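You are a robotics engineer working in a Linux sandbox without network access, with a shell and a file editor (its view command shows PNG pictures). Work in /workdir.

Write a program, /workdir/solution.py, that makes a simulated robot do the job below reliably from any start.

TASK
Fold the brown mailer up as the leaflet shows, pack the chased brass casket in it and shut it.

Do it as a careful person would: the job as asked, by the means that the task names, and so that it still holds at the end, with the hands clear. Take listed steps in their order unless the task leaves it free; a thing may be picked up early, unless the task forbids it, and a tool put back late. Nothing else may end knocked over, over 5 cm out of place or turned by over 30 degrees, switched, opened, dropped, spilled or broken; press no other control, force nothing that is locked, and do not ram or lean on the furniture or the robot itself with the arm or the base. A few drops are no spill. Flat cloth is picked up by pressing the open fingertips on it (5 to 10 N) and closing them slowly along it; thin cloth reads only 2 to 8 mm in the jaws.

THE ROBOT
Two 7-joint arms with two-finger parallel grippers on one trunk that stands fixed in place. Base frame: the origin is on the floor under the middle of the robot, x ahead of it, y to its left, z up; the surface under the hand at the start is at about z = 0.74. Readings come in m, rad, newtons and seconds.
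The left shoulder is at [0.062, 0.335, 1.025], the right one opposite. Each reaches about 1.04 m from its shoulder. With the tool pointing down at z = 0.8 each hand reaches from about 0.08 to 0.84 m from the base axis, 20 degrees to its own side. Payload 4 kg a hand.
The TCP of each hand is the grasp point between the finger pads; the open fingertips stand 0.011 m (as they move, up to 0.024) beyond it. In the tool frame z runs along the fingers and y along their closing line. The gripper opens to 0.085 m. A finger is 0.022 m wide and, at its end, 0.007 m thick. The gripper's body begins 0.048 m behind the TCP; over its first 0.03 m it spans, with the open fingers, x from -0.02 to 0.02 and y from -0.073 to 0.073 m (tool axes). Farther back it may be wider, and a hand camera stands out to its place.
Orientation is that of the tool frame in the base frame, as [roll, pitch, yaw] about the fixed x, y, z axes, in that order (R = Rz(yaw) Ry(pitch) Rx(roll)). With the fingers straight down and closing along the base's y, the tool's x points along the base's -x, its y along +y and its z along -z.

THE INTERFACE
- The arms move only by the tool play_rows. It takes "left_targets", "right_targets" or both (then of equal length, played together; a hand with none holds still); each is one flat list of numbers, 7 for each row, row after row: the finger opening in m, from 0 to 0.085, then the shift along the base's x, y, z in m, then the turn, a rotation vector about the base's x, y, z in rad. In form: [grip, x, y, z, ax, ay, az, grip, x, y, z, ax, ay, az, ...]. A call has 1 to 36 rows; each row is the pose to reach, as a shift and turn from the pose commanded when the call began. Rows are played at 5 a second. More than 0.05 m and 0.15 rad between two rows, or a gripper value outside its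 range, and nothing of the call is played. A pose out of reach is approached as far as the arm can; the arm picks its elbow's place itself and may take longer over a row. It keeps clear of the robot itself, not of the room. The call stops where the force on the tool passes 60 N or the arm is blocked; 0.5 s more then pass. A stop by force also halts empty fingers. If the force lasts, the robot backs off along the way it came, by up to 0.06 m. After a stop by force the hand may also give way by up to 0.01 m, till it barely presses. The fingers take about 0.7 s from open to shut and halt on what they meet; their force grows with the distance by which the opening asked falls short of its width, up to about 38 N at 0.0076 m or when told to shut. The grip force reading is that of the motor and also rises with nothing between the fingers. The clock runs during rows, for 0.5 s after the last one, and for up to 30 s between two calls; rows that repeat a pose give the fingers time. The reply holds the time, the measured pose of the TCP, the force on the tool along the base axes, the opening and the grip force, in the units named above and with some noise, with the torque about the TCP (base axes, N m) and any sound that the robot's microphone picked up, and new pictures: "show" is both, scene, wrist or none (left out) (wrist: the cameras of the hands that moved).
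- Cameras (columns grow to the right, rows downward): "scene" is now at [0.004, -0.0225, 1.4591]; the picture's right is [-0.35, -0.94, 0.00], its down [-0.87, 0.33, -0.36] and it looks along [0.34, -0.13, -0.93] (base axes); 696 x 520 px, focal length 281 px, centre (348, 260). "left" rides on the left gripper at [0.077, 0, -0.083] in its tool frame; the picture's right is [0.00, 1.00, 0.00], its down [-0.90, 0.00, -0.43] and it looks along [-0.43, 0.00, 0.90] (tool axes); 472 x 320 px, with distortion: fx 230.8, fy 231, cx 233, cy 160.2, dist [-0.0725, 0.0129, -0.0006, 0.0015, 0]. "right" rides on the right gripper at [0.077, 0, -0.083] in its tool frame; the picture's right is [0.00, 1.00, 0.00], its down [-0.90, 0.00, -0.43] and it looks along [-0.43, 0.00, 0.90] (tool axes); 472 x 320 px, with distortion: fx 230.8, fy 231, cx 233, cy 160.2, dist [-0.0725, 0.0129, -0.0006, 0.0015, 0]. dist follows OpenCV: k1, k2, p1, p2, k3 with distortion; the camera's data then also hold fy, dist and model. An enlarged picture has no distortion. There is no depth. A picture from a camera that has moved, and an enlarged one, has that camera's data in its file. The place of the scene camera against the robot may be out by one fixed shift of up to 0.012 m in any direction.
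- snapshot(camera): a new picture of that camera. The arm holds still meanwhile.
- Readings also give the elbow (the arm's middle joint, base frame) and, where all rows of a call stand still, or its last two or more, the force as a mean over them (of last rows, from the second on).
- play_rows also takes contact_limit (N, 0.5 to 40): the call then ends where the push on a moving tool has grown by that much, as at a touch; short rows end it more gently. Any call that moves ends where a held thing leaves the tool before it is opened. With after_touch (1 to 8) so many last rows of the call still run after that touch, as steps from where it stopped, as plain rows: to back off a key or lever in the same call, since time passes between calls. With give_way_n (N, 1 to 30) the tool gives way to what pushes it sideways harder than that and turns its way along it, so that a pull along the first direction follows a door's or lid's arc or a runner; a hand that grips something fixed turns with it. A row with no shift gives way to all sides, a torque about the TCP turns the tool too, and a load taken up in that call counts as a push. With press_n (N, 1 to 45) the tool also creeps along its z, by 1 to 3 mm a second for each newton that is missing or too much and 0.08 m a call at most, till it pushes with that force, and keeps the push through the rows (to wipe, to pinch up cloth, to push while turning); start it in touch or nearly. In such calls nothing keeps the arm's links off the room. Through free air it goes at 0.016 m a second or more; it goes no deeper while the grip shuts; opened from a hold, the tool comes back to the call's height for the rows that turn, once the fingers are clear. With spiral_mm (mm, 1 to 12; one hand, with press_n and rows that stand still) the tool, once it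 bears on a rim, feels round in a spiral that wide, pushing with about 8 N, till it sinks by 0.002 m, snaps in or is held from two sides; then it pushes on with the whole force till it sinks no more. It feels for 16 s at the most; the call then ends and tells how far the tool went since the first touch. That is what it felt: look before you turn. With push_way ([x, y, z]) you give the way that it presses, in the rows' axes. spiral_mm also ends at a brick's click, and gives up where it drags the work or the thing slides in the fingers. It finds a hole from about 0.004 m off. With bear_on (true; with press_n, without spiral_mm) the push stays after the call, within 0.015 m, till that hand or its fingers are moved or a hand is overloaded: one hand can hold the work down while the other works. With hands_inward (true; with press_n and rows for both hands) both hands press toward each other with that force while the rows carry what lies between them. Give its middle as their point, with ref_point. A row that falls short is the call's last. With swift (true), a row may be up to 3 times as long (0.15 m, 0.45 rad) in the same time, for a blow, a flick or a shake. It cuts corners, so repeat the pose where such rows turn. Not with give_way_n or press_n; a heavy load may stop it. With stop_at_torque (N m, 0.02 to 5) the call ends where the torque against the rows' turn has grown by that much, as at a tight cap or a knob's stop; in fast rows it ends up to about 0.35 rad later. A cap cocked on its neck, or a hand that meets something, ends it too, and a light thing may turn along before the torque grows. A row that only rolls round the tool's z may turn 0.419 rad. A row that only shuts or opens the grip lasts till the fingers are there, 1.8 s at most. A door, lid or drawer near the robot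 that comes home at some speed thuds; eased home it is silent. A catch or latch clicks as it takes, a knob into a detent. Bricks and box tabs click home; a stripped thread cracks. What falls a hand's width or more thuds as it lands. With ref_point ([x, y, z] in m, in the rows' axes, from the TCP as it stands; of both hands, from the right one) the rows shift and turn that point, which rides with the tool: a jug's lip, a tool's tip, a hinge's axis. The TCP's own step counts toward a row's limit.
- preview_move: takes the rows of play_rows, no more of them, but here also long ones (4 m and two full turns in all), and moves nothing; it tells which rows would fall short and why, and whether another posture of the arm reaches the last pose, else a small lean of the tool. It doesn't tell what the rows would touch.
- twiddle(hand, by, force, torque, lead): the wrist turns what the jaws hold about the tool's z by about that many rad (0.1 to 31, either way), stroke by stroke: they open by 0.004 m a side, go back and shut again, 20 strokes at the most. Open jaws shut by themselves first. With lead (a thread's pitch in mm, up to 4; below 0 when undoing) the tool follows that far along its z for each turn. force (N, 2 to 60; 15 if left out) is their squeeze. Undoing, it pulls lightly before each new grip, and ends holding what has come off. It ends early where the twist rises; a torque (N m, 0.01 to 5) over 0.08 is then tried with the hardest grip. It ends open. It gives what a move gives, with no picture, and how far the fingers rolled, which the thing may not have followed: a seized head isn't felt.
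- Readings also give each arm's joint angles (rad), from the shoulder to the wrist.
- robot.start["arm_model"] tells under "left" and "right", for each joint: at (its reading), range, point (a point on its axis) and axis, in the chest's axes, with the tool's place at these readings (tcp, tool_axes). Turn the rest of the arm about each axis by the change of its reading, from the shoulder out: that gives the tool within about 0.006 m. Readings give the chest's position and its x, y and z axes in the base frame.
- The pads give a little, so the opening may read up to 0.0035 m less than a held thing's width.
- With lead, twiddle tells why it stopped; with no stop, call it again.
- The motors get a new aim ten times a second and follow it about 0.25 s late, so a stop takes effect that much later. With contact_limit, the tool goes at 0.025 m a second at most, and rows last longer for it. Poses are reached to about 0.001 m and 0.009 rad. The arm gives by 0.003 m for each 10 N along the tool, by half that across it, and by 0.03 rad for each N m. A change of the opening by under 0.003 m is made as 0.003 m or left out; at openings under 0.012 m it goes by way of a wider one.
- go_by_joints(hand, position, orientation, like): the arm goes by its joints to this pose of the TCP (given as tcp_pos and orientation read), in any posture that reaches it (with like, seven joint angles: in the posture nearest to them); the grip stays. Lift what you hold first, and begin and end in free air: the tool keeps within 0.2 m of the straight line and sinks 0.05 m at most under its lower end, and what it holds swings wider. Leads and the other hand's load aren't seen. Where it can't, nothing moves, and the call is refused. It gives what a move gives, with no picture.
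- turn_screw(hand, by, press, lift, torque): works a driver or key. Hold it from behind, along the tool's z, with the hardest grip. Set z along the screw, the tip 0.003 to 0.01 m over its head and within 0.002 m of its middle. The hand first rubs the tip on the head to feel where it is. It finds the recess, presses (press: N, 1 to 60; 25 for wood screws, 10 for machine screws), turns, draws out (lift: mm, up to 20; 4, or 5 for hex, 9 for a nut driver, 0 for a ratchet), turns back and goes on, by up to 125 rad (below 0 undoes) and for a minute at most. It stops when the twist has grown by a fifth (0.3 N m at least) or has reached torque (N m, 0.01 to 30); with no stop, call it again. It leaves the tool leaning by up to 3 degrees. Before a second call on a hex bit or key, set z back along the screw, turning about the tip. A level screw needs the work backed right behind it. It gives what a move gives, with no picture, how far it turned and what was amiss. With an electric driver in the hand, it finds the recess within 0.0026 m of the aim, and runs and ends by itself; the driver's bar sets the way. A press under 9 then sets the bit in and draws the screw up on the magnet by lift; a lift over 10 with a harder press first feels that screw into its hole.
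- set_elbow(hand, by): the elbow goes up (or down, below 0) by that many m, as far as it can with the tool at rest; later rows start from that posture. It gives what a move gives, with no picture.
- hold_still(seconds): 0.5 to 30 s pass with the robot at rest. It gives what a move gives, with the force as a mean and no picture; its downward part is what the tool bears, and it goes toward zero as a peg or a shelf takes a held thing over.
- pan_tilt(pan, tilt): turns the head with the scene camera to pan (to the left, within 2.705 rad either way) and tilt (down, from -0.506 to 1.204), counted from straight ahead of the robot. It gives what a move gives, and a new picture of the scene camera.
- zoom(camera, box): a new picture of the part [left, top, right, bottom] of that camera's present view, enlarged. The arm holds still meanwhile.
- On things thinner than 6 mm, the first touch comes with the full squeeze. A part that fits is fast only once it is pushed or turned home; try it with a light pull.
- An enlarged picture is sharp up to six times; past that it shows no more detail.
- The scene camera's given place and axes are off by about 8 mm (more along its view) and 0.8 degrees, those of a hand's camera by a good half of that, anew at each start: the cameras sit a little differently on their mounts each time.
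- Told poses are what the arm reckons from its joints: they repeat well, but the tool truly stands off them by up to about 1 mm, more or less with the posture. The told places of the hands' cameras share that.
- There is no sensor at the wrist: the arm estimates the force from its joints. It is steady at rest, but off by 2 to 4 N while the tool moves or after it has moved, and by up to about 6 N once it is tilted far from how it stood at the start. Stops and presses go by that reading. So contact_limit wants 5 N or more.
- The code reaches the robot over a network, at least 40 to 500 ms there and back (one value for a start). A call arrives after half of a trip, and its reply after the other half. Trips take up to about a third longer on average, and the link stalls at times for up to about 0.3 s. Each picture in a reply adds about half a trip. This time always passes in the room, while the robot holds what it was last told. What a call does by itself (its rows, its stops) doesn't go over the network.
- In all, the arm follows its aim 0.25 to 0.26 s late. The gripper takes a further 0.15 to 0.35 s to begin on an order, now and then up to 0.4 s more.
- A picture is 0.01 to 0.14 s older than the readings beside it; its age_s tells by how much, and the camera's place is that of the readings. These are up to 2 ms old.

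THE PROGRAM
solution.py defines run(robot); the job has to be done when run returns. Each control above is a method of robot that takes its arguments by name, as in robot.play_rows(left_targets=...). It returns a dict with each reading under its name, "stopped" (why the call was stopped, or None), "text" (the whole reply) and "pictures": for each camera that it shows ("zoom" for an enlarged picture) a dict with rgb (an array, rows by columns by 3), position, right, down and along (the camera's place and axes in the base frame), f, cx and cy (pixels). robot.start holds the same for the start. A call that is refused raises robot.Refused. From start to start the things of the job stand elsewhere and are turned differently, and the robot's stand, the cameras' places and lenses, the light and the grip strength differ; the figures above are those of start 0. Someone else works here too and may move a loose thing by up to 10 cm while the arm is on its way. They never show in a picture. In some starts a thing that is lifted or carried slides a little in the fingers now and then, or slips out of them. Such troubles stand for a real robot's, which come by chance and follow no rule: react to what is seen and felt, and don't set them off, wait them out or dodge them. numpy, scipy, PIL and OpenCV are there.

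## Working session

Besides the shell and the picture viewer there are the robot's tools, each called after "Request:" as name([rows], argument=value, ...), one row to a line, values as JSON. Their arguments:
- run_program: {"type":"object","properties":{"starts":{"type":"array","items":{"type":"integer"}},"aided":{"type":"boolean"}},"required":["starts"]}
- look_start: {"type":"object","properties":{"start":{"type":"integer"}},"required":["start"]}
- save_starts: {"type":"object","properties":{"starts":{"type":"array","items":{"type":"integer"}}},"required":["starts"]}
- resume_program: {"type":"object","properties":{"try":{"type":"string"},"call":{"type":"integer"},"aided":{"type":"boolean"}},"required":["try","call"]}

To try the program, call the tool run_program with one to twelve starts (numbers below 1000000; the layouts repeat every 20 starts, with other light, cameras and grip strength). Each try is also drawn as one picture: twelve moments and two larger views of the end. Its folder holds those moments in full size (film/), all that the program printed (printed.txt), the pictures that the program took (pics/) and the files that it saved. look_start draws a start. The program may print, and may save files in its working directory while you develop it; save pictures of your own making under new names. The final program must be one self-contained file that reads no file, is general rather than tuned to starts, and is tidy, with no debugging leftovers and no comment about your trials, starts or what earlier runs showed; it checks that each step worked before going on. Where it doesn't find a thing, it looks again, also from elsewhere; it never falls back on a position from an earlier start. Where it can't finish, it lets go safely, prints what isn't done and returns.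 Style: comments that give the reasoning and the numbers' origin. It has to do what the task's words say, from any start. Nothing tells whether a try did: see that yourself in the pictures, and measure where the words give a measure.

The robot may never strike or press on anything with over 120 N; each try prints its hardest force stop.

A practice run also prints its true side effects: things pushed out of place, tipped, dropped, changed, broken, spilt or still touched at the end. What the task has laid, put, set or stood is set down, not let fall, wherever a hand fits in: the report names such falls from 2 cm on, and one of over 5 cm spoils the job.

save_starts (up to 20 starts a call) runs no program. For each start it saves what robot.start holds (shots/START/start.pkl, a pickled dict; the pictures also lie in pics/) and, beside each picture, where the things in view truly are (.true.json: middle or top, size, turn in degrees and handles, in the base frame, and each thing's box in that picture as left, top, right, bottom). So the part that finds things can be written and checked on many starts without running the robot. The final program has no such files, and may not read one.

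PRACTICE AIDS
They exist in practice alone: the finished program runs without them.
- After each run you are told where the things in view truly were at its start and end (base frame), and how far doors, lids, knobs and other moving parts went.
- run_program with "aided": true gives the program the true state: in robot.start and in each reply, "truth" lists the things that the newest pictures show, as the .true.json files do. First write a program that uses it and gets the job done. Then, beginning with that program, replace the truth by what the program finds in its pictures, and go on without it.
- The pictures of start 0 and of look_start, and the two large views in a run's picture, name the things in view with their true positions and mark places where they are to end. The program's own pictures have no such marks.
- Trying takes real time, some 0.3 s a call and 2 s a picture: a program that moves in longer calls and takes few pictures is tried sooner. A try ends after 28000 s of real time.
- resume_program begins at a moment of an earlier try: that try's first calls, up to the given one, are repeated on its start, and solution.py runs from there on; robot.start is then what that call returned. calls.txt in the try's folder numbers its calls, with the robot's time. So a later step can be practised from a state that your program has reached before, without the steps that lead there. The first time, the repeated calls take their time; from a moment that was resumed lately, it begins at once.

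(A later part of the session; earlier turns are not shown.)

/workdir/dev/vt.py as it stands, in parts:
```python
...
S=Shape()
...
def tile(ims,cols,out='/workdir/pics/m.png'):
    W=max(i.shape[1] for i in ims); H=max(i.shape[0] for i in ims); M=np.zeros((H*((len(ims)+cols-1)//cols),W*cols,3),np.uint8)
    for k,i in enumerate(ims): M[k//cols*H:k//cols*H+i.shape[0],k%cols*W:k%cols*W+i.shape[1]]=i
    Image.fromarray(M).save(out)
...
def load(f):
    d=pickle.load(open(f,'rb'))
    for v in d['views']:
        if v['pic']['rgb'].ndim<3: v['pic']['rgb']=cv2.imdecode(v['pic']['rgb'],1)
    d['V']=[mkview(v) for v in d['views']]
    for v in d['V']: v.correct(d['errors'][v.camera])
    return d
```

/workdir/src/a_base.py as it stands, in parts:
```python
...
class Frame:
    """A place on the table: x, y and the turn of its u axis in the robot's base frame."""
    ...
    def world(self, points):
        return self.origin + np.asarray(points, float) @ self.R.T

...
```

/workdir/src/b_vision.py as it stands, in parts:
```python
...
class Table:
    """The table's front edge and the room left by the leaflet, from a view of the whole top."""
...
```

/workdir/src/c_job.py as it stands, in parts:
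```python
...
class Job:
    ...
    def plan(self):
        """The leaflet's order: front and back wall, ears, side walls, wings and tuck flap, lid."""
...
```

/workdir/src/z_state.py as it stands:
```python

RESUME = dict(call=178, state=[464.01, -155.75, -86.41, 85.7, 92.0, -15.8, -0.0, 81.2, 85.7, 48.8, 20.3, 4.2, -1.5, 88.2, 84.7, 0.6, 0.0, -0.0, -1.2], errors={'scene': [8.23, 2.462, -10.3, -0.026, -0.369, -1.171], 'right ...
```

```bash
cd /workdir; sed -n 400,780p src/c_job.py
```

```text
        hand, box = HAND[s], self.box
        wall, ear = self.fold(f"{END[e]} wall"), self.fold(f"{HAND[s]} {END[e]} ear")

        def grip(slope, a, opening, height=36):
            up, inward = np.array([0, e * cos(slope), sin(slope)]), np.array([0, -e * sin(slope), cos(slope)])
            point = (s * (90 + 30 * cos(a)), e * 54, CARD / 2) + height * up + 30 * inward
            return box.tip(point, down(front=e * (slope - 80)), opening)

        self.arms.move(hand, [grip(wall, ear, 25, 100)])
        self.arms.move(hand, [grip(wall, ear, 25)], 20)
        self.pinch(hand)
        self.arms.move(hand, [grip(*k, 0) for k in blend([(wall, ear), (upright, 88)], 7)] + [grip(upright, 88, 0)] * 5)
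        self.pins[s] = "ear"

    def pinch(self, hand):
        if not 1.5 < self.arms.grip(hand, 0) < 5.5:
            raise Setback("the fingers did not shut on one layer of card")

    def let_go(self, s):
        here = self.arms.sent[HAND[s]].opened(22)
        self.arms.move(HAND[s], [here] * 3 + [here.moved(here.R[:, 2] * -45)], 20)
        self.pins.pop(s, None)

    def straighten_front(self):
        """Folding the ears has let the walls sink outward, and so lifted the ears into the side wall's way."""
        self.hold_wall(1, -1, 93)
        self.let_go(1)

    # ------------------------------------------------------------ side walls

    def raise_side(self, s):
        """Scoops up the inner wall, pinches it and pulls the outer wall upright, which breaks that crease."""
        arms, hand, cut = self.arms, HAND[s], Section(self.box, (s * 93, 0), (s, 0), 0)

        def end(root, slope, short=0):
            return chain(SIDE_ROW, (root, (slope - root) / 2, (slope - root) / 2), short)[0]

        def grip(root, opening=0):
            slope = np.interp(root, (10, 93), (75, 97))     # any steeper and the two wrists would meet
            return cut.tips(end(root, slope, 22), 90 - slope, opening)

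        self.pin_base(-s)
        self.raise_edge(hand, cut, SIDE_ROW, (8, 24, 24))
        arms.move(hand, [cut.under(end(3, 20), 20, 14, 20)], 4)
        arms.move(hand, [cut.under(end(*k), k[1], 15, 22) for k in blend([(3, 20), (10, 75)], 13)], 10)
        arms.move(hand, [grip(10, 12), grip(10)], 6)
        self.pinch(hand)
        arms.move(hand, [grip(root) for root in np.linspace(10, 93, 20)], 10)
        arms.wait(3)
        arms.move(hand, [grip(root) for root in np.linspace(93, 62, 6)], 10)
        arms.move(hand, [grip(62, 30)] * 3 + [grip(62, 30).moved(40 * EZ)])

    def roll_side(self, s):
        """Rolls the inner wall over the ears and down: first with shut fingers, as an open one would curl,
        then between the fingers, the outer one as a die, which drives the tabs along the base to their slots."""
        arms, hand, box = self.arms, HAND[s], self.box
        cut = Section(box, (s * 93, 0), (s, 0), 0)

        def behind(root, top, inner, r, gap=0):
            (out, w), slope = chain((*SIDE_ROW[:2], r), (root, top, inner))
            normal, R = np.array([s * sin(slope), 0, -cos(slope)]), down(right=s * 15)
            return box.tip(touching(np.array([s * (93 + out), 0, w]), normal, R, 12) + gap * normal, R)

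        def die(root, slope, lean, r, gap, slack):
            across, normal, outside = polar(-lean), polar(slope - 90), polar(root - 90)
            inner = chain((*SIDE_ROW[:2], r), (root, (slope - root) / 2, (slope - root) / 2))[0]
            inner += (CARD / 2 + gap + 6 * max(0, normal @ across)) * normal
            opening = across @ (chain(SIDE_ROW[:1], (root,))[0] - inner) + CARD / 2
            if slope > 165:
                opening = max(opening, (CARD / 2 - outside @ (inner - (0, CARD / 2))) / (outside @ across))
            opening = max(opening + slack, 0)
            return cut.tips(inner + across * opening / 2, lean, opening)

        root, top, inner = self.side_folds(s)
        slope = root + top + inner
        if slope < 110:
            arms.move(hand, [behind(root, top, inner, 85, 22), behind(root, top, inner, 30, 12)])
            # Pressed close to the wall top, that crease yields rather than the next. Only then does the
            # inner wall's spring hold the tabs down in their slots once the fingers let go.
            keys = [(root, top, inner, 30, 0), (90, 30, 8, 22, 0), (93, 60, 10, 14, 0), (93, 85, 8, 11, -2),
                    (92, 88, 20, 30, 0), (90, 85, 55, 48, 0)]
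            arms.move(hand, [behind(*k) for k in blend(keys, 7)], 12)
            arms.wait(3.5)
            keys = [(88, 72, 38), (75, 60, 30), (60, 52, 24)]
            arms.move(hand, [behind(*k, 42) for k in keys] + [behind(55, 45, 20, 42, 10)], 12)
            root, slope = 50, 128
        else:
            arms.move(hand, [die(root, slope, 25, 46, 10, 15).moved(45 * EZ)])
        keys = [(root, slope, 25, 46, 10, 15), (65, max(165, slope + 25), 28, 48, 0, 5), (80, max(185, slope + 38), 28, 48, 0, 0),
                (88, max(200, slope + 48), 25, 48, 0, 0), (89, 220, 18, 50, 0, 0), (89, 240, 10, 50, 0, 0), (89, 252, 4, 50, 0, 0)]
        arms.move(hand, [die(*keys[0])])
        arms.move(hand, [die(*k) for k in blend(keys, 5)[1:]], 10)
        for _ in range(3):
            arms.move(hand, [cut.tips((-7, 10), 0)] * 2 + [cut.tips((-4, 10), 0)] * 4)
            thick = arms.opening(hand)
            if thick < 12:      # outer wall, ear and inner wall read 9 mm together
                break
            arms.move(hand, [cut.tips((1.4 - thick / 2, 3), 0)], 2)
            arms.move(hand, [cut.tips((-2.6 - thick / 2, 10), 0, thick + 8)] * 3)
        arms.move(hand, [cut.tips((-3.5, 12), 0, 30)] * 4 + [cut.tips((-3.5, 100), 0, 30)])

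    def seat_side(self, s, clicks):
        """A firm push on the wall's top sends its two tabs home; each clicks."""
        hand, box = HAND[s], self.box
        for v in (-22, 22, 0):
            self.arms.move(hand, [box.tip((s * 89.5, v, w), down()) for w in (100, 68)])
            self.arms.move(hand, [box.tip((s * 89.5, v, 54), down())], 2, contact_limit=6)
            self.arms.press(hand, 35, rows=8)
            self.arms.lift(hand)
            if self.arms.clicks >= clicks + 2:
                return

    def lock_side(self, s):
        """Until the first side is locked, nothing but the other hand keeps the back wall upright."""
        clicks = self.arms.clicks
        if self.side_folds(s)[0] < 84:
            if not self.is_locked(-s):
                self.park(-s)
                self.hold_wall(-s, 1, 91)
                self.look({"back wall": 91, f"{HAND[-s]} back ear": 88})
            else:
                self.pin_base(-s)
            self.roll_side(s)
            if self.pins[-s] == "ear":
                self.let_go(-s)
            self.look(*side_outcomes(s, (90, 80, 100)))
        if self.side_folds(s)[0] >= 84:
            self.seat_side(s, clicks)

    def is_locked(self, s):
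        """Loose, the outer wall springs back to 50 degrees."""
        root, top, inner = self.side_folds(s)
        return root >= 84 and root + top + inner > 255

    # ------------------------------------------------------------ the lid's flaps

    def wing(self, s):
        """A pinch from above twists the wing in; shut fingers then lay it flat on the lid, which gives way
        and so comes to lean further back."""
        arms, hand, box, rise = self.arms, HAND[s], self.box, self.rise()
        root, R = LID_HINGE + s * 82 * EX, down(front=8, right=s * 16)

        def grip(a, opening=0, gap=0):
            up, inward = lid_axes(rise)
            along = s * cos(a) * EX + sin(a) * inward
            z = -cos(25) * up - sin(25) * along
            return box.tip(root + 60 * up + 30 * along - gap * z, aim(z, -along), opening)

        def behind(a, give, gap=0):
            up, inward = lid_axes(rise + give)
            along, normal = s * cos(a) * EX + sin(a) * inward, s * sin(a) * EX - cos(a) * inward
            return box.tip(touching(root + 55 * up + 34 * along, normal, R) + gap * normal, R)

        self.pin_base(-s)
        first, clear = self.fold(f"{hand} wing"), box.tip((s * 150, 25, 170), R)
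        if first < 55:
            arms.move(hand, [box.tip((s * 160, 60, 190), down(-s * 80)), grip(first, 30, 60), grip(first, 30)])
            self.pinch(hand)
            arms.move(hand, [grip(a) for a in np.linspace(first, 122, 19)[1:]])
            arms.wait(4)
            arms.move(hand, [grip(a) for a in np.linspace(122, 72, 8)[1:]] + [grip(72, 25)] * 3 + [grip(72, 25, 60)])
            arms.move(hand, [box.tip((s * 160, 30, 190), down(-s * 80))])
        arms.move(hand, [clear, behind(70, 0, 25), behind(70, 0, 3)])
        arms.move(hand, [behind(*k) for k in blend([(70, 0), (100, 2), (125, 13), (150, 27), (172, 38)], 5)[1:]], 12)
        arms.wait(5)
        arms.move(hand, [behind(150, 24), behind(125, 12), behind(100, 5), behind(85, 5, 15), clear], 15)

    def tuck(self):
        """Twisted to 100 degrees only, the flap springs back to 56: inside it then presses on the front wall,
        which holds the lid shut. The wrist goes the long way round, as its last joint ends short of the other."""
        arms, box, rise, first = self.arms, self.box, self.rise(), max(self.fold("tuck"), 20)

        def grip(rise, a, opening=0, gap=0):
            along = lid_axes(rise - a)[0]
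            point = LID_HINGE + 35 * EX + LID_ROW[1] * lid_axes(rise)[0] + (22 + gap) * along
            return box.tip(point, aim(-along, EX), opening)

        way = [box.tip((150 - 38 * k, 20 + 27 * k, 250), down(-90 * k), 50) for k in (0.5, 1, 2, 3)]
        self.pin_base(-1)
        arms.move("right", way + [grip(rise, first, 50, 45), grip(rise, first, 50)])
        self.pinch("right")
        arms.move("right", [grip(*k) for k in blend([(rise, first), (125, 50), (135, 100)], 8)[1:]])
        arms.wait(4)
        arms.move("right", [grip(*k) for k in blend([(135, 100), (120, 58)], 6)[1:]]
                  + [grip(120, 58, 30)] * 3 + [grip(120, 58, 30, 50)])
        arms.move("right", [box.tip((200 - 40 * k, 17 * k, 230 + 10 * k), down(-90 * k)) for k in (3, 2, 1)])
        self.park(1, -1)

    # ------------------------------------------------------------ packing and shutting

    def over(self, frame, place, opening):
        """The left hand along the frame's u; its fingertips stand so high when they hold the casket."""
        yaw = self.box.place[2] + wrap(frame.place[2] - self.box.place[2], 180)
        return Frame(*frame.world(place)[:2], yaw).tip((0, 0, place[2]), down(90), CASKET[1]).opened(opening)

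    def take_casket(self):
        """By the upper half of its long sides: any deeper and the knuckles would meet the mailer's walls."""
        arms, casket = self.arms, self.seek_casket()
        high = self.over(casket, (0, 0, 200), 80)
        arms.move("left", [arms.sent["left"].moved(EZ * max(0, high.tcp[2] - arms.sent["left"].tcp[2])), high])
        for w in (110, 50, 50):     # it may be moved while the hand is on its way
            arms.move("left", [self.over(casket, (0, 0, w), 80)])
            view = self.eyes.view("left", casket.world([(u, v, 30) for u in (-160, 160) for v in (-160, 160)]))
            before, casket = casket, find_casket(view, casket.place, 120)
            if casket is None:
                raise Setback("the casket is not where it was")
            if w == 50 and np.linalg.norm(casket.origin - before.origin) < 5:
                break
        arms.move("left", [self.over(casket, (0, 0, 45), 80)])
        if arms.move("left", [self.over(casket, (0, 0, 14), 80)], 5, contact_limit=8):
            raise Setback("a finger met something beside the casket")
        arms.grip("left", 40, 5)
        self.casket = casket
        self.carry([(casket, (0, 0, 30))])

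    def carry(self, way):
        """The jaws read 52 mm on the casket, and shut to 40 once it has slipped out."""
        self.arms.move("left", [self.over(*place, 40) for place in way], 20, slips=0)
        if not 46 < self.arms.opening("left") < 58:
            raise Setback("the casket is not in the fingers")

    def set_down(self):
        """Straight down until it is borne, however far it has slid in the fingers; then lets go."""
        arms, here = self.arms, self.arms.sent["left"]
        lowest = here.moved(EZ * (TABLE + reach_of(CASKET[1]) + 11 - here.tcp[2]))
        arms.move("left", [lowest], 3, slips=0, contact_limit=6)
        here = arms.sent["left"].opened(64)
        arms.move("left", [here] * 4 + [here.moved(75 * EZ)], 20)

    def bring_casket(self, way):
        """Low over the table first, so that a slip is no fall. If it is held up, it goes back where it lay."""
        self.take_casket()
        u, v, _ = self.box.local(self.casket.origin)
        beside = (self.box, (-175, -50, 30)) if u < -175 else (self.casket, (0, 0, 30))
        try:
            self.carry(way(beside))
        except Setback:
            if self.arms.opening("left") < 46:
                raise
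            here = self.arms.sent["left"]
            height = max(88, here.tip[2] - TABLE + 10)
            self.carry([(self.box, (*self.box.local(here.tip)[:2], height)), (self.casket, (0, 0, height)), (self.casket, (0, 0, 34))])
        self.set_down()

    def way_is_clear(self):
        """The fingers need 40 mm beside the left wall and its ears."""
        self.park(-1)
        self.spot_casket()
        return self.casket_gap(self.box.world([(u, v, 0) for u, v in np.mgrid[-215:0:10, -70:71:10].reshape(2, -1).T]
                                              + [(-140, v, 0) for v in (-110, -90, 90, 110)])) > 32

    def clear_way(self):
        self.bring_casket(lambda beside: [(self.box, (-330, self.box.local(self.casket.origin)[1], 30))])

    def pack(self):
        """In over the front left corner, clear of the wings; 88 mm takes its foot 14 mm over the walls."""
        box = self.box
        self.bring_casket(lambda beside: [beside, (beside[0], (*beside[1][:2], 88))]
                          + [(box, place) for place in ((-40, -40, 88), (0, -6, 88), (0, -6, 34))])
        self.arms.move("left", [self.over(box, place, 64) for place in ((-40, -45, 100), (-170, -50, 110))], 20)

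    def is_packed(self):
        """On the base, clear of the walls and of where the wings and the tuck flap come down."""
        around = self.box.world([(u, v, 30) for u in (-110, 110) for v in (-80, 80)])
        for camera in self.eyes.errors:
            view = self.eyes.view(camera, around)
            casket = view and find_casket(view, self.box.place, 45, CARD)
            if casket:
                corners = casket.world([(u * CASKET[0] / 2, v * CASKET[1] / 2, 0) for u in HAND for v in END])
                return np.all(abs(self.box.local(corners)[:, :2]) < (78, 50))
        return False

    def shut(self):
        """One fingertip on the tuck flap brings the lid down, folds the flap on and steers it in behind the
        front wall, while the other hand stands behind the mailer as a stop."""
        arms, box, rise, tuck = self.arms, self.box, self.rise(), self.fold("tuck")

        def behind(rise, a, r, lean, gap=0):
            along, inward = lid_axes(rise - a)
            point, R = LID_HINGE + LID_ROW[1] * lid_axes(rise)[0] + r * along, down(front=lean)
            return box.tip(touching(point, -inward, R, 8) - gap * inward, R)

        start = behind(rise, tuck, 42, 0, 12)
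        arms.move("right", [box.tip((170, 0, 240), down(-25)), box.tip((60, 110, 240), down()), start.moved(40 * EZ), start])
        keys = [(108, 68, 42, 0, 0), (95, 76, 40, 0, 0), (70, 78, 38, 5, 0)]
        keys = [(rise, tuck, 42, 0, 12), (rise - 3, tuck + 3, 42, 0, 0), *(k for k in keys if k[0] < rise - 6), (45, 80, 36, 12, 0)]
        arms.move("right", [behind(*k) for k in blend(keys, 5)[1:]], 15)
        way = [box.tip((-200, 40, 120), down(90))] + [box.tip(p, down(180), 50) for p in ((-170, 110, 110), (-20, 110, 95))]
        arms.move("left", way + [box.tip((0, 85, 26), down(180), 50)])
        arms.move("left", [box.tip((0, 66, 26), down(180), 50)], 4)
        arms.move("right", [behind(*k) for k in blend([(45, 80, 36, 12), (24, 82, 34, 15)], 4)[1:]], 8)
        arms.wait(5)
        keys = [(24, 82, 34), (33, 92, 33), (33, 102, 32), (33, 110, 32), (27, 110, 32), (21, 106, 32)]
        arms.move("right", [behind(*k, 15) for k in blend(keys, 4)[1:]], 8)
        arms.go({"left": [box.tip((0, 90, 30), down(180), 50)] + way[::-1],
                 "right": [box.tip((0, -85, w), down(front=15)) for w in (70, 125)]}, 25)

    def is_tucked(self):
        """The flap's edge is behind the front wall and under its top."""
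        rise = self.rise()
        _, v, w = LID_HINGE + LID_ROW[1] * lid_axes(rise)[0] + LID_ROW[2] * lid_axes(rise - self.fold("tuck"))[0]
        return v > -56 and w < 57

    def press_lid(self):
        arms, box = self.arms, self.box
        arms.move("right", [box.tip((0, -30, 135), down())])
        arms.move("right", [box.tip(LID_HINGE + 85 * lid_axes(a)[0] + (0, 5, 2), down()) for a in (26, 20, 14, 8, 4)], 10)
        arms.press("right", 20, rows=25)
        arms.lift("right", by=40)
        self.park(1)
        arms.wait(8)        # long enough for a lid that will not hold to creep open
        self.state[self.shape.index("tuck")] = 90

    # ------------------------------------------------------------ the order of work

    def plan(self):
        """The leaflet's order: front and back wall, ears, side walls, wings and tuck flap, lid."""
        def folding(what, act, least, folds):
            return Step(what, act, lambda: self.fold(next(iter(folds))) >= least, [folds])

        def ears_of(end, angle):
            return {f"{side} {end} ear": angle for side in HAND.values()}

        clear_way = Step("move the casket out of the fingers' way", self.clear_way, self.way_is_clear)
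        yield Step("find the blank", self.survey, lambda: self.table is not None, tries=2)
        yield Step("slide it to where there is room", self.slide, self.has_room, tries=10)
        yield folding("break the front wall's crease", self.break_front, 11, {"front wall": 16, "lid": 6, "tuck": 1})
        yield folding("fold up the back wall", self.back_wall, 62, {"back wall": 77, "lid": -16, **ears_of("back", -6)})
        yield Step("push the mailer back", self.push_back, lambda: self.state[0] > SECOND_X - 12, [{"back wall": 73}])
        yield folding("fold up the front wall", self.front_wall, 70, {"front wall": 85, **ears_of("front", -9)})
        yield clear_way
        for s in (-1, 1):
            for e, end in END.items():
                name = f"{HAND[s]} {end} ear"
                yield folding(f"fold in the {name}", partial(self.ear, s, e), 68, {name: 81, f"{end} wall": 73})
        yield folding("straighten the front wall", self.straighten_front, 82, {"front wall": 86})
        for s, side in HAND.items():
            if s < 0:
                yield clear_way
            yield folding(f"raise the {side} wall", partial(self.raise_side, s), 35, side_outcomes(s, (49, 18, 6))[0])
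            yield Step(f"roll in the {side} wall", partial(self.lock_side, s), partial(self.is_locked, s),
                       side_outcomes(s, (90, 92, 87)))
        for s, lid in ((-1, -25), (1, -33)):
            yield folding(f"fold the {HAND[s]} wing", partial(self.wing, s), 88, {f"{HAND[s]} wing": 102, "lid": lid})
        yield folding("fold the tuck flap", self.tuck, 42, {"tuck": 56})
        yield Step("pack the casket", self.pack, self.is_packed, tries=4)
        yield Step("tuck in the flap", self.shut, self.is_tucked, [{"lid": 70, "tuck": 104}, {"lid": 45, "tuck": 70}])
        yield Step("press the lid shut", self.press_lid, lambda: self.rise() < 4, [{"lid": 91}])

    def perform(self, step):
        """Acts and looks until the step's test is met; each try starts from what is then seen."""
        trouble = None
        for _ in range(step.tries):
            if step.done():
                return
            try:
                step.act()
            except Setback as why:
                trouble = why
                self.back_off()
            if self.table is not None:
                self.look(*step.outcomes)
        if not step.done():
            raise trouble or Setback("it does not stay as it should")


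def run(robot):
    job = Job(robot)
    steps = list(job.plan())
    for number, step in enumerate(steps):
        try:
            job.perform(step)
        except Setback as why:
            with suppress(Setback):
                job.back_off()
            print(f"Could not {step.what}: {why}.")
            print("Not done:", "; ".join(step.what for step in steps[number:]))
            return
    print("The mailer is folded, packed and shut.")
```

```bash
cd /workdir; cat src/z_dev.py; cat dev/d.sh; cat dev/vt.py; cat dev/res.py; cat src/z_exp.py; ls dev
```

```text
import pickle, sys, time, traceback
np.set_printoptions(precision=1, suppress=True, linewidth=250)
def log(*a):
    with open('log.txt', 'a') as f: print(*a, file=f)
def short(n): return ''.join(w[0] for w in n.replace('wing', 'lid wing').replace('tuck', 'tuck flap').split()).upper()
class Spy:
    """counts calls, keeps the truth"""
    def __init__(s, robot):
        s.r = robot; s.start = robot.start; s.Refused = robot.Refused; s.n = 0; s.T = {}; s.age = {}; s.note(robot.start); s.job = None; s.rec = []
    def note(s, r):
        for t in r.get('truth') or []:
            k = t['name'].replace('brown mailer ', '').replace('lid wing', 'wing').replace('tuck flap', 'tuck'); s.T[k] = t; s.age[k] = s.n
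    def __getattr__(s, name):
        def f(**k):
            s.n += 1; r = getattr(s.r, name)(**k); s.note(r)
            if name == 'zoom': s.rec.append(dict(name=k['camera'], pic={**r['pictures']['zoom'], 'rgb': cv2.imencode('.png', r['pictures']['zoom']['rgb'])[1]}, reply={a: b for a, b in s.job.arms.reply.items() if a not in ('pictures', 'truth', 'arm_model')}))
            elif name != 'pan_tilt':
                hs = [h for h in ('left', 'right') if h + '_targets' in k or k.get('hand') == h]; X = s.job.box; ex = ' | '.join(l[:130] for l in r['text'].split('\n') if l and not l.startswith(('time_s', 'left_', 'right_', 'chest', 'head pan', 'left joints', 'right joints', 'stops so')))
                with open('detail.txt', 'a') as o:
                    print(s.n, f"{r['time_s']:.0f}", name[:4], *[f"{h[0]} {X.local(Arms.measured(type('A', (Arms,), dict(reply=r, __init__=lambda s: None))(), h).tip)} o{r[h + '_opening'] * 1000:.1f} F{np.array(r[h + '_force']) @ X.R}" for h in hs], '|', s.angles(), '|', (s.pose() - X.place if s.T else ''), s.T.get('brown mailer', {}).get('tilt'), ex, file=o)
            return r
        return f
    def angles(s): return ' '.join(f"{short(n)}={t['now']:.0f}" for n, t in sorted(s.T.items()) if abs(t.get('now', 0)) >= 3 and s.age[n] == s.n)
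    def pose(s):
        m = s.T['brown mailer']; A = [(0, 0)]; Q = [m['centre'][:2]]; last = s.age['brown mailer']
        piv = {'back wall': (0, 54), 'front wall': (0, -54), 'right outer wall': (93.1, 0), 'left outer wall': (-93.1, 0)}
        for sd, k in (('right', 1), ('left', -1)):
            if abs(s.T.get(sd + ' outer wall', {}).get('now', 9)) < 2: piv.update({sd + ' wall top': (k * 150.2, 0), sd + ' inner wall': (k * 157, 0)})
        for n, p in piv.items():
            if s.age.get(n, -9) >= last and 'pivot' in s.T[n]: A.append(p); Q.append(s.T[n]['pivot'][:2])
        if len(A) < 3: return np.array([m['centre'][0] * 1000, m['centre'][1] * 1000, m['yaw']])
        A = np.array(A) @ [1, 1j]; Q = np.array(Q) @ [1, 1j] * 1000
        k = np.sum((Q - Q.mean()) * np.conj(A - A.mean())); k /= abs(k); c = Q.mean() - k * A.mean()
        return np.array([c.real, c.imag, np.degrees(np.angle(k))])
class Dev(Job):
    def true_state(self):
        spy = self.arms.robot; x = self.state.copy(); x[:3] = spy.pose()
        for n in self.shape.names[1:]:
            if n in spy.T: x[self.shape.index(n)] = spy.T[n].get('now', 0)
        return x
    def report(self, before=None, outcomes=()):
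        spy = self.arms.robot; self.k = getattr(self, 'k', 0) + 1
        tr = self.true_state() if spy.T else None; names = list(outcomes[0]) if outcomes else []
        pickle.dump(dict(stage=self.stage, views=spy.rec, before=before, outcomes=outcomes, est=self.state, truth=tr, errors=self.eyes.errors, T=spy.T, fresh={n: spy.n - a for n, a in spy.age.items()}, call=spy.n, pins=self.pins), open(f'look{self.k:02d}.pkl', 'wb')); spy.rec = []
        r = self.arms.reply; head = f"{self.k} c{spy.n} t{r['time_s']:.0f} {self.stage} {self.state[:3]}"; tail = f'k{self.arms.clicks}' * bool(self.arms.clicks)
        if tr is None: return log(head, *[f'{short(n)}={self.fold(n):.0f}' for n in names], tail)
        e = self.state - tr
        log(head, 'e', e[:3], *[f'{short(n)}={tr[i]:.0f}{e[i]:+.0f}' for n in self.shape.names[1:] for i in [self.shape.index(n)] if abs(e[i]) > 9 or n in names], tail)
    def survey(self):
        super().survey(); self.report()
    def look(self, *outcomes):
        before = self.state.copy()
        try: super().look(*outcomes)
        finally: self.report(before, outcomes)
    def back_off(self):
        log('  SETBACK', self.stage, 'c%d' % self.arms.robot.n, str(sys.exc_info()[1])[:200], [f.lineno for f in traceback.extract_tb(sys.exc_info()[2])]); super().back_off()
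    def perform(self, step):
        f = getattr(step.act, 'func', step.act); begin(self, f.__name__ + ''.join(f'{x:+d}' for x in getattr(step.act, 'args', ()))); super().perform(step)
def begin(job, name):
    job.stage = name
    with open('detail.txt', 'a') as o: print('#', job.stage, np.round(job.arms.reply['left_joint angles'], 2).tolist(), np.round(job.arms.reply['right_joint angles'], 2).tolist(), file=o)
_find = find_casket
def find_casket(view, around, span, floor=0.0):
    c = _find(view, around, span, floor); k = SPY.T.get('chased brass casket')
    with open('detail.txt', 'a') as o: print('casket', view.camera, c and c.place, k and (k['centre'], k['yaw']), file=o)
    return c
def run(robot):
    global SPY
    spy = SPY = Spy(robot)
    if 'RESUME' in globals():
        spy.start = dict(robot.start, pictures={c: dict(j, rgb=np.zeros((520, 696, 3) if c == 'scene' else (320, 472, 3))) for c, j in RESUME['wide'].items()}); spy.n = RESUME['call']
        spy.age = {k: spy.n for k in spy.age}
    job = spy.job = Dev(spy); job.stage = 'start'
    try:
        if 'RESUME' in globals():
            job.state = np.array(RESUME['state']); job.eyes.errors.update({c: np.array(e) for c, e in RESUME['errors'].items()}); job.k = 50; job.table = 0
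            return exp(job)
        for step in job.plan(): job.perform(step)
        log('DONE', job.arms.reply['time_s'])
    except Exception:
        log('FAILED', job.stage, spy.n, traceback.format_exc()[-300:])
#!/bin/bash
# d.sh RUN STAGE [filter of angle names to drop] [width] [max lines]
awk -v s="$2" '/^#/{p=($2==s);next} p' /workdir/runs/$1/detail.txt | sed -E "s/ (${3:-ZZ})=-?[0-9]+//g; s/ +/ /g; s/\[ /[/g" | cut -c1-${4:-170} | head -${5:-22}
import pickle,sys,time,glob
from PIL import Image
for f in ('a_base','b_vision'): exec(open(f'/workdir/src/{f}.py').read())
np.set_printoptions(precision=2,suppress=True,linewidth=200)
class FakeArms(Arms):
    def __init__(s,reply): s.reply=reply
def mkview(v): return View(v['name'],v['pic'],arm_spheres(FakeArms(v['reply']),v['name']))
S=Shape()
def draw(view,state,z=2):
    im=np.uint8(np.clip(np.exp(view.log)-8,0,255)); im=cv2.resize(im,None,fx=z,fy=z,interpolation=cv2.INTER_CUBIC)
    ch,_,p,a=S.edges(state,view)
    for q,c in zip(view.project(p),S.crease[ch]): cv2.circle(im,tuple(np.int32((q*z+(z-1)/2)*16)),16,(0,255,255) if c else (0,255,0),-1,cv2.LINE_AA,4)
    return im
def tile(ims,cols,out='/workdir/pics/m.png'):
    W=max(i.shape[1] for i in ims); H=max(i.shape[0] for i in ims); M=np.zeros((H*((len(ims)+cols-1)//cols),W*cols,3),np.uint8)
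    for k,i in enumerate(ims): M[k//cols*H:k//cols*H+i.shape[0],k%cols*W:k%cols*W+i.shape[1]]=i
    Image.fromarray(M).save(out)
def truepose(T):
    m=T['brown mailer']; A=[(0,0)]; Q=[m['centre'][:2]]
    ref={'back wall':(0,82.6),'front wall':(0,-82.6),'lid':(0,163.4),'tuck flap':(0,240.6),'right inner wall':(185,0),'left inner wall':(-185,0),'right wall top':(153.8,0),'left wall top':(-153.8,0),'right outer wall':(122,0),'left outer wall':(-122,0),
       'right back ear':(113.4,81.1),'left back ear':(-113.4,81.1),'right front ear':(113.4,-81.1),'left front ear':(-113.4,-81.1),'right lid wing':(102.8,164),'left lid wing':(-102.8,164)}
    for n,r in ref.items():
        if 'brown mailer '+n in T: A.append(r); Q.append(T['brown mailer '+n]['centre'][:2])
    A=np.array(A)@[1,1j]; Q=np.array(Q)@[1,1j]*1000
    k=np.sum((Q-Q.mean())*np.conj(A-A.mean())); k/=abs(k); c=Q.mean()-k*A.mean()
    return np.array([c.real,c.imag,np.degrees(np.angle(k))])

def load(f):
    d=pickle.load(open(f,'rb'))
    for v in d['views']:
        if v['pic']['rgb'].ndim<3: v['pic']['rgb']=cv2.imdecode(v['pic']['rgb'],1)
    d['V']=[mkview(v) for v in d['views']]
    for v in d['V']: v.correct(d['errors'][v.camera])
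    return d
# res.py RUN CALL : writes src/z_state.py with what a resumed program needs
import sys,glob,pickle,json,numpy as np
run,call=sys.argv[1],int(sys.argv[2]); best=None
for r in run.split(','):
    for f in sorted(glob.glob(f'/workdir/runs/{r}/look*.pkl')):
        d=pickle.load(open(f,'rb'))
        if d['call']<=call: best=d
w=best.get('wide')
if not w:
    w={}
    for f in sorted(glob.glob(f'/workdir/runs/{run.split(",")[0]}/pics/*.json')):
        j=json.load(open(f))
        for c in ('scene','left','right'):
            if f.endswith(f'_{c}.json') and 'position' in j: w[c]=j
w={c:{k:(np.asarray(v).tolist()) for k,v in j.items() if k in ('position','right','down','along','f','cx','cy')} for c,j in w.items()}
st=best['truth'] if best['truth'] is not None else best['est']
open('/workdir/src/z_state.py','w').write(f"\nRESUME = dict(call={call}, state={np.round(st,2).tolist()}, errors={ {c:np.round(e,3).tolist() for c,e in best['errors'].items()} }, wide={w})\n")
print(best['stage'],best['call'],list(w))

def exp(job):
    arms = job.arms; job.pins[-1] = 'ear'; arms.sent['left'] = arms.sent['left'].opened(0); arms.sent['right'] = arms.sent['right'].opened(0)
    def ok(h): assert job.true_state()[job.shape.index(h + ' outer wall')] > 85
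    do(job, job.roll_side, 1); ok('right')
    job.let_go(-1); job.look()
    do(job, job.seat_side, 1, -22); ok('right')
    do(job, job.raise_side, -1)
    do(job, job.roll_side, -1); ok('left')
    do(job, job.seat_side, -1, 0)
    for f in [(job.wing, -1), (job.wing, 1), (job.tuck,), (job.pack,), (job.shut,), (job.press_lid,)]: do(job, *f)
b.sh
c_job_v1.py
d.sh
e1.py
e10.py
e11.py
e12.py
e13.py
e14.py
e2.py
e3.py
e4.py
e5.py
e6.py
e7.py
e8.py
e9.py
kin.py
lib.py
lib2.py
m2.py
m3.py
mk.sh
mock.py
r.py
res.py
s2.py
s3.py
s4.py
s5.py
sh2.sh
show.sh
st.py
t1.py
t2.py
tools.py
v1.py
v2.py
v3.py
v4.py
v5.py
v6.py
v7.py
v8.py
v9.py
vt.py
```

```bash
cd /workdir; for s in 12 19 1 14; do echo "== $s"; cut -c1-170 runs/049_start$s/log.txt | head -32; done; ls runs/049_start12 | head -30
```

```text
== 12
1 c16 t26 survey [ 463.6 -120.1 -109.2] e [-1.  -0.3 -0.3] 
2 c20 t29 survey [ 463.9 -120.2 -109.1] e [-0.7 -0.3 -0.3] 
3 c29 t42 slide [ 415.8 -126.6  -97.3] e [-0.7  0.1 -0.2] 
4 c38 t55 slide [ 359.3 -129.3  -92.3] e [-0.9 -0.1 -0.1] 
5 c56 t101 break_front [ 358.6 -130.1  -92.4] e [-0.2 -0.1 -0.2] FW=5-4 L=-0-1 TF=1+3 
6 c73 t148 break_front [ 356.9 -130.9  -92.4] e [-0.4  0.1 -0.3] FW=0-5 L=0-1 TF=1+2 
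  SETBACK break_front c83 stopped in row 32 (left hand): the force on the tool passed its limit at 60 N (the readings are from after the stop); the commanded pose is now 
7 c93 t198 break_front [ 348.4 -130.5  -90. ] e [ 0.   0.8 -0.3] FW=-2-14 L=-13+15 TF=-0-9 
FAILED break_front 93 tions)
           ~~~~~~~^^^^^^^^^^^^^^^^^^^^^^^^^^^^^^^^
  File "solution.py", line 183, in go
    raise Setback(why)
<run_path>.Setback: stopped in row 32 (left hand): the force on the tool passed its limit at 60 N (the readings are from after the stop); the commanded pose is now the me

== 19
1 c16 t29 survey [447.  -93.3 -78.1] e [ 1.  -0.3  0.1] 
2 c20 t32 survey [447.7 -93.2 -78.1] e [ 1.7 -0.2  0.1] 
3 c29 t46 slide [ 385.9 -137.2  -87.6] e [ 1.  -0.9  0. ] 
4 c38 t59 slide [ 359.9 -130.   -89.2] e [ 1.  -0.9  0.1] 
5 c56 t104 break_front [ 358.9 -131.4  -89.5] e [ 1.8 -1.3  0.1] FW=2-3 L=0-1 TF=1+2 
6 c73 t149 break_front [ 355.9 -133.   -89.6] e [ 1.8 -1.   0.1] FW=-2-1 L=-1-0 TF=1+2 
7 c90 t197 break_front [ 351.8 -136.8  -89.9] e [ 1.8 -1.1  0.1] FW=-7-2 L=-1-1 TF=1+2 
FAILED break_front 90                                                                                                                           ~~~~~~~~~~~~~~~^^^^^^
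  File "solution.py", line 1394, in perform
    raise trouble or Setback("it does not stay as it should")
<run_path>.Setback: it does not stay as it should

== 1
1 c16 t25 survey [ 393.5  -75.1 -107.4] e [ 0.4 -1.1  0. ] 
2 c20 t27 survey [ 393.6  -74.9 -107.4] e [ 0.5 -0.9 -0. ] 
3 c29 t38 slide [ 355.  -132.   -90.4] e [-0.2 -1.   0. ] 
4 c47 t81 break_front [ 355.6 -131.5  -90.7] e [ 0.6 -1.1 -0. ] FW=17-1 L=6-1 TF=1+2 
5 c71 t139 back_wall [ 356.  -132.9  -90.7] e [ 1.  -1.4 -0. ] BW=81-0 L=-15+1 RBE=-4+3 LBE=-4+2 
6 c78 t152 push_back [ 455.6 -134.   -91.1] e [ 0.7 -1.3  0. ] BW=72-1 
7 c95 t191 front_wall [ 457.5 -133.7  -91.5] e [ 0.6 -1.  -0.2] FW=87+1 RFE=-13-2 LFE=-13-1 
8 c107 t215 ear-1+1 [ 458.3 -133.9  -91.4] e [ 1.2 -1.4  0.2] BW=70-1 LBE=81+0 
9 c115 t234 ear-1-1 [ 458.3 -133.8  -91.4] e [ 1.1 -1.4  0.1] FW=76-0 LFE=85-0 
10 c128 t261 ear+1+1 [ 458.  -134.3  -91.3] e [ 0.  -1.3 -0. ] BW=71-2 RBE=80+1 
11 c136 t279 ear+1-1 [ 458.5 -134.4  -91.5] e [ 0.5 -1.2 -0. ] FW=75-1 RFE=84-0 
12 c145 t294 straighten_front [ 460.1 -135.9  -91.1] e [ 0.7 -0.9 -0.1] FW=87-1 
13 c162 t331 raise_side+1 [ 460.4 -136.2  -91.2] e [ 0.7 -1.  -0.3] ROW=48-1 RWT=8+13 RIW=24-15 
14 c171 t345 lock_side+1 [ 462.5 -139.2  -88.9] e [ 0.4 -1.6 -0.3] BW=92-1 RWT=8+13 RIW=24-14 LBE=88-5 
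15 c184 t381 lock_side+1 [ 460.8 -137.9  -89.8] e [ 0.6 -1.2 -0.3] ROW=14-46 RWT=81-2 RIW=20+85 
16 c187 t381 lock_side+1 [ 461.1 -137.9  -89.8] e [ 0.9 -1.3 -0.2] ROW=14-47 RWT=81-3 RIW=20+88 
17 c194 t396 lock_side+1 [ 464.7 -140.2  -87.8] e [ 0.7 -1.2 -0.2] BW=90+0 ROW=14-43 RIW=20+91 LBE=88-3 
18 c204 t415 lock_side+1 [ 465.8 -141.4  -86.9] e [ 0.9 -1.4 -0.1] ROW=13-55 RWT=81+5 RIW=23+76 
19 c207 t415 lock_side+1 [ 465.9 -141.2  -86.9] e [ 1.  -1.3 -0.1] ROW=13-55 RWT=81+7 RIW=23+75 
20 c214 t430 lock_side+1 [ 468.3 -142.8  -85.2] e [ 0.7 -1.  -0.4] BW=90+0 ROW=13-48 RIW=23+74 LBE=88-2 
21 c224 t450 lock_side+1 [ 466.2 -142.   -86.5] e [ 0.2 -1.1 -0.2] ROW=13-46 RWT=82+8 RIW=22+75 
22 c227 t450 lock_side+1 [ 466.3 -142.   -86.5] e [ 0.3 -1.1 -0.2] ROW=13-46 RWT=82+10 RIW=22+73 
FAILED lock_side+1 227                                                                                                                           ~~~~~~~~~~~~~~~^^^^^^
  File "solution.py", line 1394, in perform
    raise trouble or Setback("it does not stay as it should")
<run_path>.Setback: it does not stay as it should

== 14
1 c16 t26 survey [381.7 -60.2 -60.4] e [-0.1 -1.2  0.3] 
2 c20 t28 survey [382.  -60.1 -60.4] e [ 0.3 -1.   0.3] 
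3 c29 t41 slide [ 353.5 -127.1  -79.8] e [ 0.8 -1.6  0.2] 
4 c38 t51 slide [ 347.5 -131.   -88.2] e [ 0.6 -1.6  0.2] 
5 c56 t94 break_front [ 347.4 -130.6  -88.5] e [ 1.  -1.7  0.2] FW=18-2 L=4-0 TF=1+1 
6 c80 t154 back_wall [ 347.3 -131.5  -88.4] e [ 0.9 -1.5  0.3] BW=81+1 L=-15-3 RBE=-1+0 LBE=-1+1 
7 c87 t168 push_back [ 455.5 -130.3  -88.1] e [ 1.  -1.3  0.2] BW=72+0 
8 c104 t207 front_wall [ 459.1 -129.4  -88.4] e [ 1.1 -1.1  0.1] FW=86+0 RFE=-10+3 LFE=-10-1 
9 c116 t232 ear-1+1 [ 460.2 -129.9  -88.3] e [ 1.9 -1.6  0.4] BW=70-1 LBE=83-0 
10 c124 t250 ear-1-1 [ 459.9 -129.7  -88.4] e [ 1.2 -1.7  0.3] FW=75+0 LFE=84-2 
11 c137 t280 ear+1+1 [ 459.7 -131.4  -88.2] e [-0.2 -1.3  0.3] BW=70-1 RBE=81+1 
12 c145 t297 ear+1-1 [ 459.9 -131.7  -88.3] e [-0.1 -1.6  0.3] FW=75+0 RFE=84+1 
13 c154 t312 straighten_front [ 461.6 -132.6  -88.2] e [ 0.7 -1.  -0. ] FW=86-1 
14 c171 t350 raise_side+1 [ 462.2 -133.4  -88.2] e [ 1.1 -1.4  0.1] ROW=49-0 RWT=7+11 RIW=18-10 
15 c180 t364 lock_side+1 [ 465.8 -134.5  -85.8] e [ 1.6 -0.6 -0.1] BW=92-0 RWT=7+10 RIW=18-11 LBE=88-0 
16 c194 t400 lock_side+1 [ 469.1 -136.4  -83.4] e [ 0.9 -1.1  0. ] RBE=81+10 ROW=51-1 RWT=46-3 RIW=58+2 
17 c197 t400 lock_side+1 [ 469.2 -136.5  -83.4] e [ 0.9 -1.2 -0. ] RBE=81+11 ROW=51-0 RWT=46-3 RIW=58+2 
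18 c204 t415 lock_side+1 [ 471.  -137.3  -82.1] e [ 1.3 -1.4 -0.1] BW=90-0 LBE=89-1 
19 c234 t471 lock_side+1 [ 643.1 -264.2 -135.6] e [ 12.9 128.4 -30.1] BW=75+14 RBE=68+20 ROW=39+10 RWT=5+38 RIW=71-9 
  SETBACK lock_side+1 c234 the mailer is not to be made out [1387, 1156, 1464, 781]
20 c247 t498 lock_side+1 [ 637.1 -379.9 -102.7] e [ 4.1 -2.6 -0.9] BW=73+16 RBE=71+17 ROW=42+7 RWT=15+28 RIW=66-4 
FAILED lock_side+1 247 self.park(*(s for s in HAND if s not in self.pins))
    ~~~~~~~~~^^^^^^^^^^^^^^^^^^^^^^^^^^^^^^^^^^^^^^^^^^
  File "solution.py", line 817, in park
    self.arms.go(paths)
    ~~~~~~~~~~~~^^^^^^^
  File "solution.py", line 183, in go
    raise Setback(why)
<run_path>.Setback: a pose is out of reach

calls.txt
detail.txt
film
film.png
log.txt
look01.pkl
look02.pkl
look03.pkl
look04.pkl
look05.pkl
look06.pkl
look07.pkl
pics
printed.txt
solution.py
```

```bash
cd /workdir; cat > dev/v10.py <<'E'
exec(open('/workdir/dev/vt.py').read())
ims=[]
for s in (12,19,1,2,3,14):
    d=load(f'/workdir/runs/049_start{s}/look01.pkl'); v=d['V'][-1]
    t=Table(v,Frame(*d['est'][:3])); print(s,len(d['V']),t.edge,t.slope,v.log.shape)
    log,sh=v.plan(t.XS,t.YS); im=np.uint8(np.clip(np.exp(log)-8,0,255)*sh[...,None])
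    for y in range(0,len(t.YS),6): im[int((t.edge+t.slope*t.YS[y]-100)/2),y]=(0,255,0)
    im[(t.room>0)&(t.room<5)]=(255,0,0)
    ims.append(im[::-1,::-1].copy())
tile(ims,3)
E
python3 dev/v10.py
```

```text
12 7 270.0 -0.01000000000000005 (520, 696, 3)
19 7 274.0 -5.551115123125783e-17 (520, 696, 3)
1 7 238.0 0.00999999999999994 (520, 696, 3)
2 7 238.0 0.019999999999999934 (520, 696, 3)
3 7 234.0 -5.551115123125783e-17 (520, 696, 3)
14 7 190.0 -0.01000000000000005 (520, 696, 3)
```

View /workdir/pics/m.png

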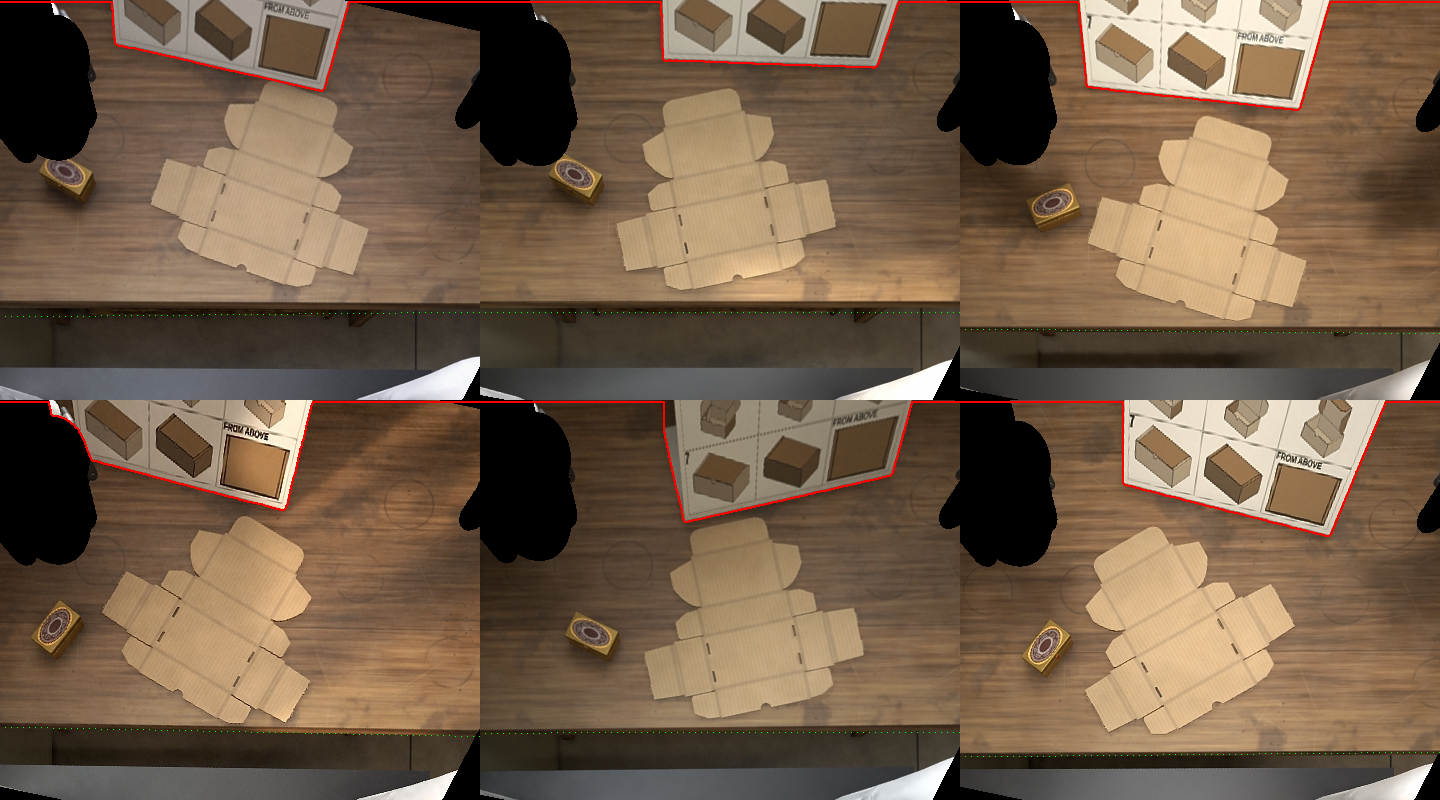

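```bash
cd /workdir; cat dev/v9.py | head -30; ls runs/044_start17 | head -5; ls -d runs/04[34]*; cat > dev/v11.py <<'E'
exec(open('/workdir/dev/vt.py').read())
np.set_printoptions(precision=2,suppress=True,linewidth=250)
for s in (12,19,1,2,3,14):
    d=load(f'/workdir/runs/049_start{s}/look01.pkl'); v=d['V'][-1]
    t=Table(v,Frame(*d['est'][:3]))
    log,sh=v.plan(t.XS,t.YS); cols=np.flatnonzero(abs(t.YS+50)<300)
    r0=int((t.edge-100)/2)
    rows=np.arange(r0-6,r0+26,2)[:,None]+np.rint(t.slope*t.YS[cols]/2).astype(int)
    p=np.median(log[rows,cols],1)
    print(s,t.edge,Frame(*d['est'][:3]).world(S.points)[:,0].min().round());print(' red ',p[:,0]);print(' warm',p[:,0]-p[:,2])
E
python3 dev/v11.py
```

```text
exec(open('/workdir/dev/vt.py').read()); exec(open('/workdir/src/c_job.py').read())
for n in range(20):
    d=pickle.load(open(f'/workdir/shots/{n}/start.pkl','rb'))
    v=View('scene',d['pictures']['scene'],arm_spheres(FakeArms(d),'scene'))
    J=Job.__new__(Job); J.shape=S; s0=np.zeros(len(S.names)+2); s0[:3]=(450,-50,-90); J.state=search_place(S,s0,v,260,180)
    J.table=Table(v,J.box); J.casket=find_casket(v,(450,50),380); g=J.first_place(); B=Frame(*g); B2=Frame(460,g[1],-90)
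    c=lambda F,u,vv: round(float(J.table.clearance(F.world([(x,vv,0) for x in range(-u,u+1,10)]))))
    print(n,'edge',J.table.edge,'goal',g[:2],'inside',round(J.table.inside(B.origin)),'behind',c(B,70,266),'| 2nd: lid',c(B2,130,120),'tuck',c(B2,80,165),'cam',c(B2,60,210),'casket gap',round(J.casket_gap(B2.world([(-217,x,0) for x in range(-60,60,10)]))))
calls.txt
detail.txt
film
film.png
log.txt
runs/043_start0
runs/043_start12
runs/043_start17
runs/043_start2
runs/043_start5
runs/043_start8
runs/044_start0
runs/044_start12
runs/044_start17
runs/044_start8
12 270.0 325.0
 red  [4.02 3.95 3.89 3.82 3.76 3.9  4.04 4.23 4.29 4.51 5.09 5.13 5.14 5.11 5.09 5.12]
 warm [0.38 0.38 0.42 0.7  0.86 0.86 0.62 0.61 0.61 0.52 0.33 0.35 0.35 0.35 0.33 0.35]
19 274.0 318.0
 red  [4.26 4.21 4.14 4.07 3.96 3.9  4.23 4.44 4.45 5.08 5.15 5.16 5.13 5.1  5.11 5.17]
 warm [0.38 0.38 0.38 0.47 0.94 0.95 0.65 0.69 0.76 0.43 0.44 0.44 0.44 0.44 0.43 0.46]
1 238.0 257.0
 red  [4.38 4.38 4.36 4.2  4.42 4.85 5.1  5.13 5.13 5.11 5.09 5.13 5.14 5.14 5.12 5.11]
 warm [0.4  0.4  0.43 0.75 0.76 0.53 0.47 0.5  0.5  0.5  0.5  0.5  0.51 0.5  0.5  0.5 ]
2 238.0 252.0
 red  [4.11 4.11 4.11 4.15 4.44 4.55 5.12 5.12 5.15 5.12 5.1  5.15 5.16 5.16 5.2  5.17]
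 warm [0.48 0.49 0.5  0.7  0.7  0.81 0.45 0.45 0.48 0.45 0.45 0.47 0.48 0.46 0.5  0.49]
3 234.0 261.0
 red  [4.11 4.1  4.11 4.07 4.32 4.42 4.89 5.06 5.07 5.05 4.98 5.04 5.05 5.06 5.05 5.03]
 warm [0.37 0.38 0.39 0.57 0.63 0.64 0.41 0.4  0.41 0.4  0.4  0.43 0.42 0.43 0.42 0.43]
14 190.0 231.0
 red  [3.75 3.75 3.85 4.22 4.58 5.19 5.24 5.23 5.2  5.19 5.23 5.23 5.21 5.18 5.17 5.16]
 warm [0.56 0.57 0.6  0.62 0.61 0.45 0.47 0.45 0.45 0.45 0.46 0.47 0.47 0.47 0.46 0.48]
```

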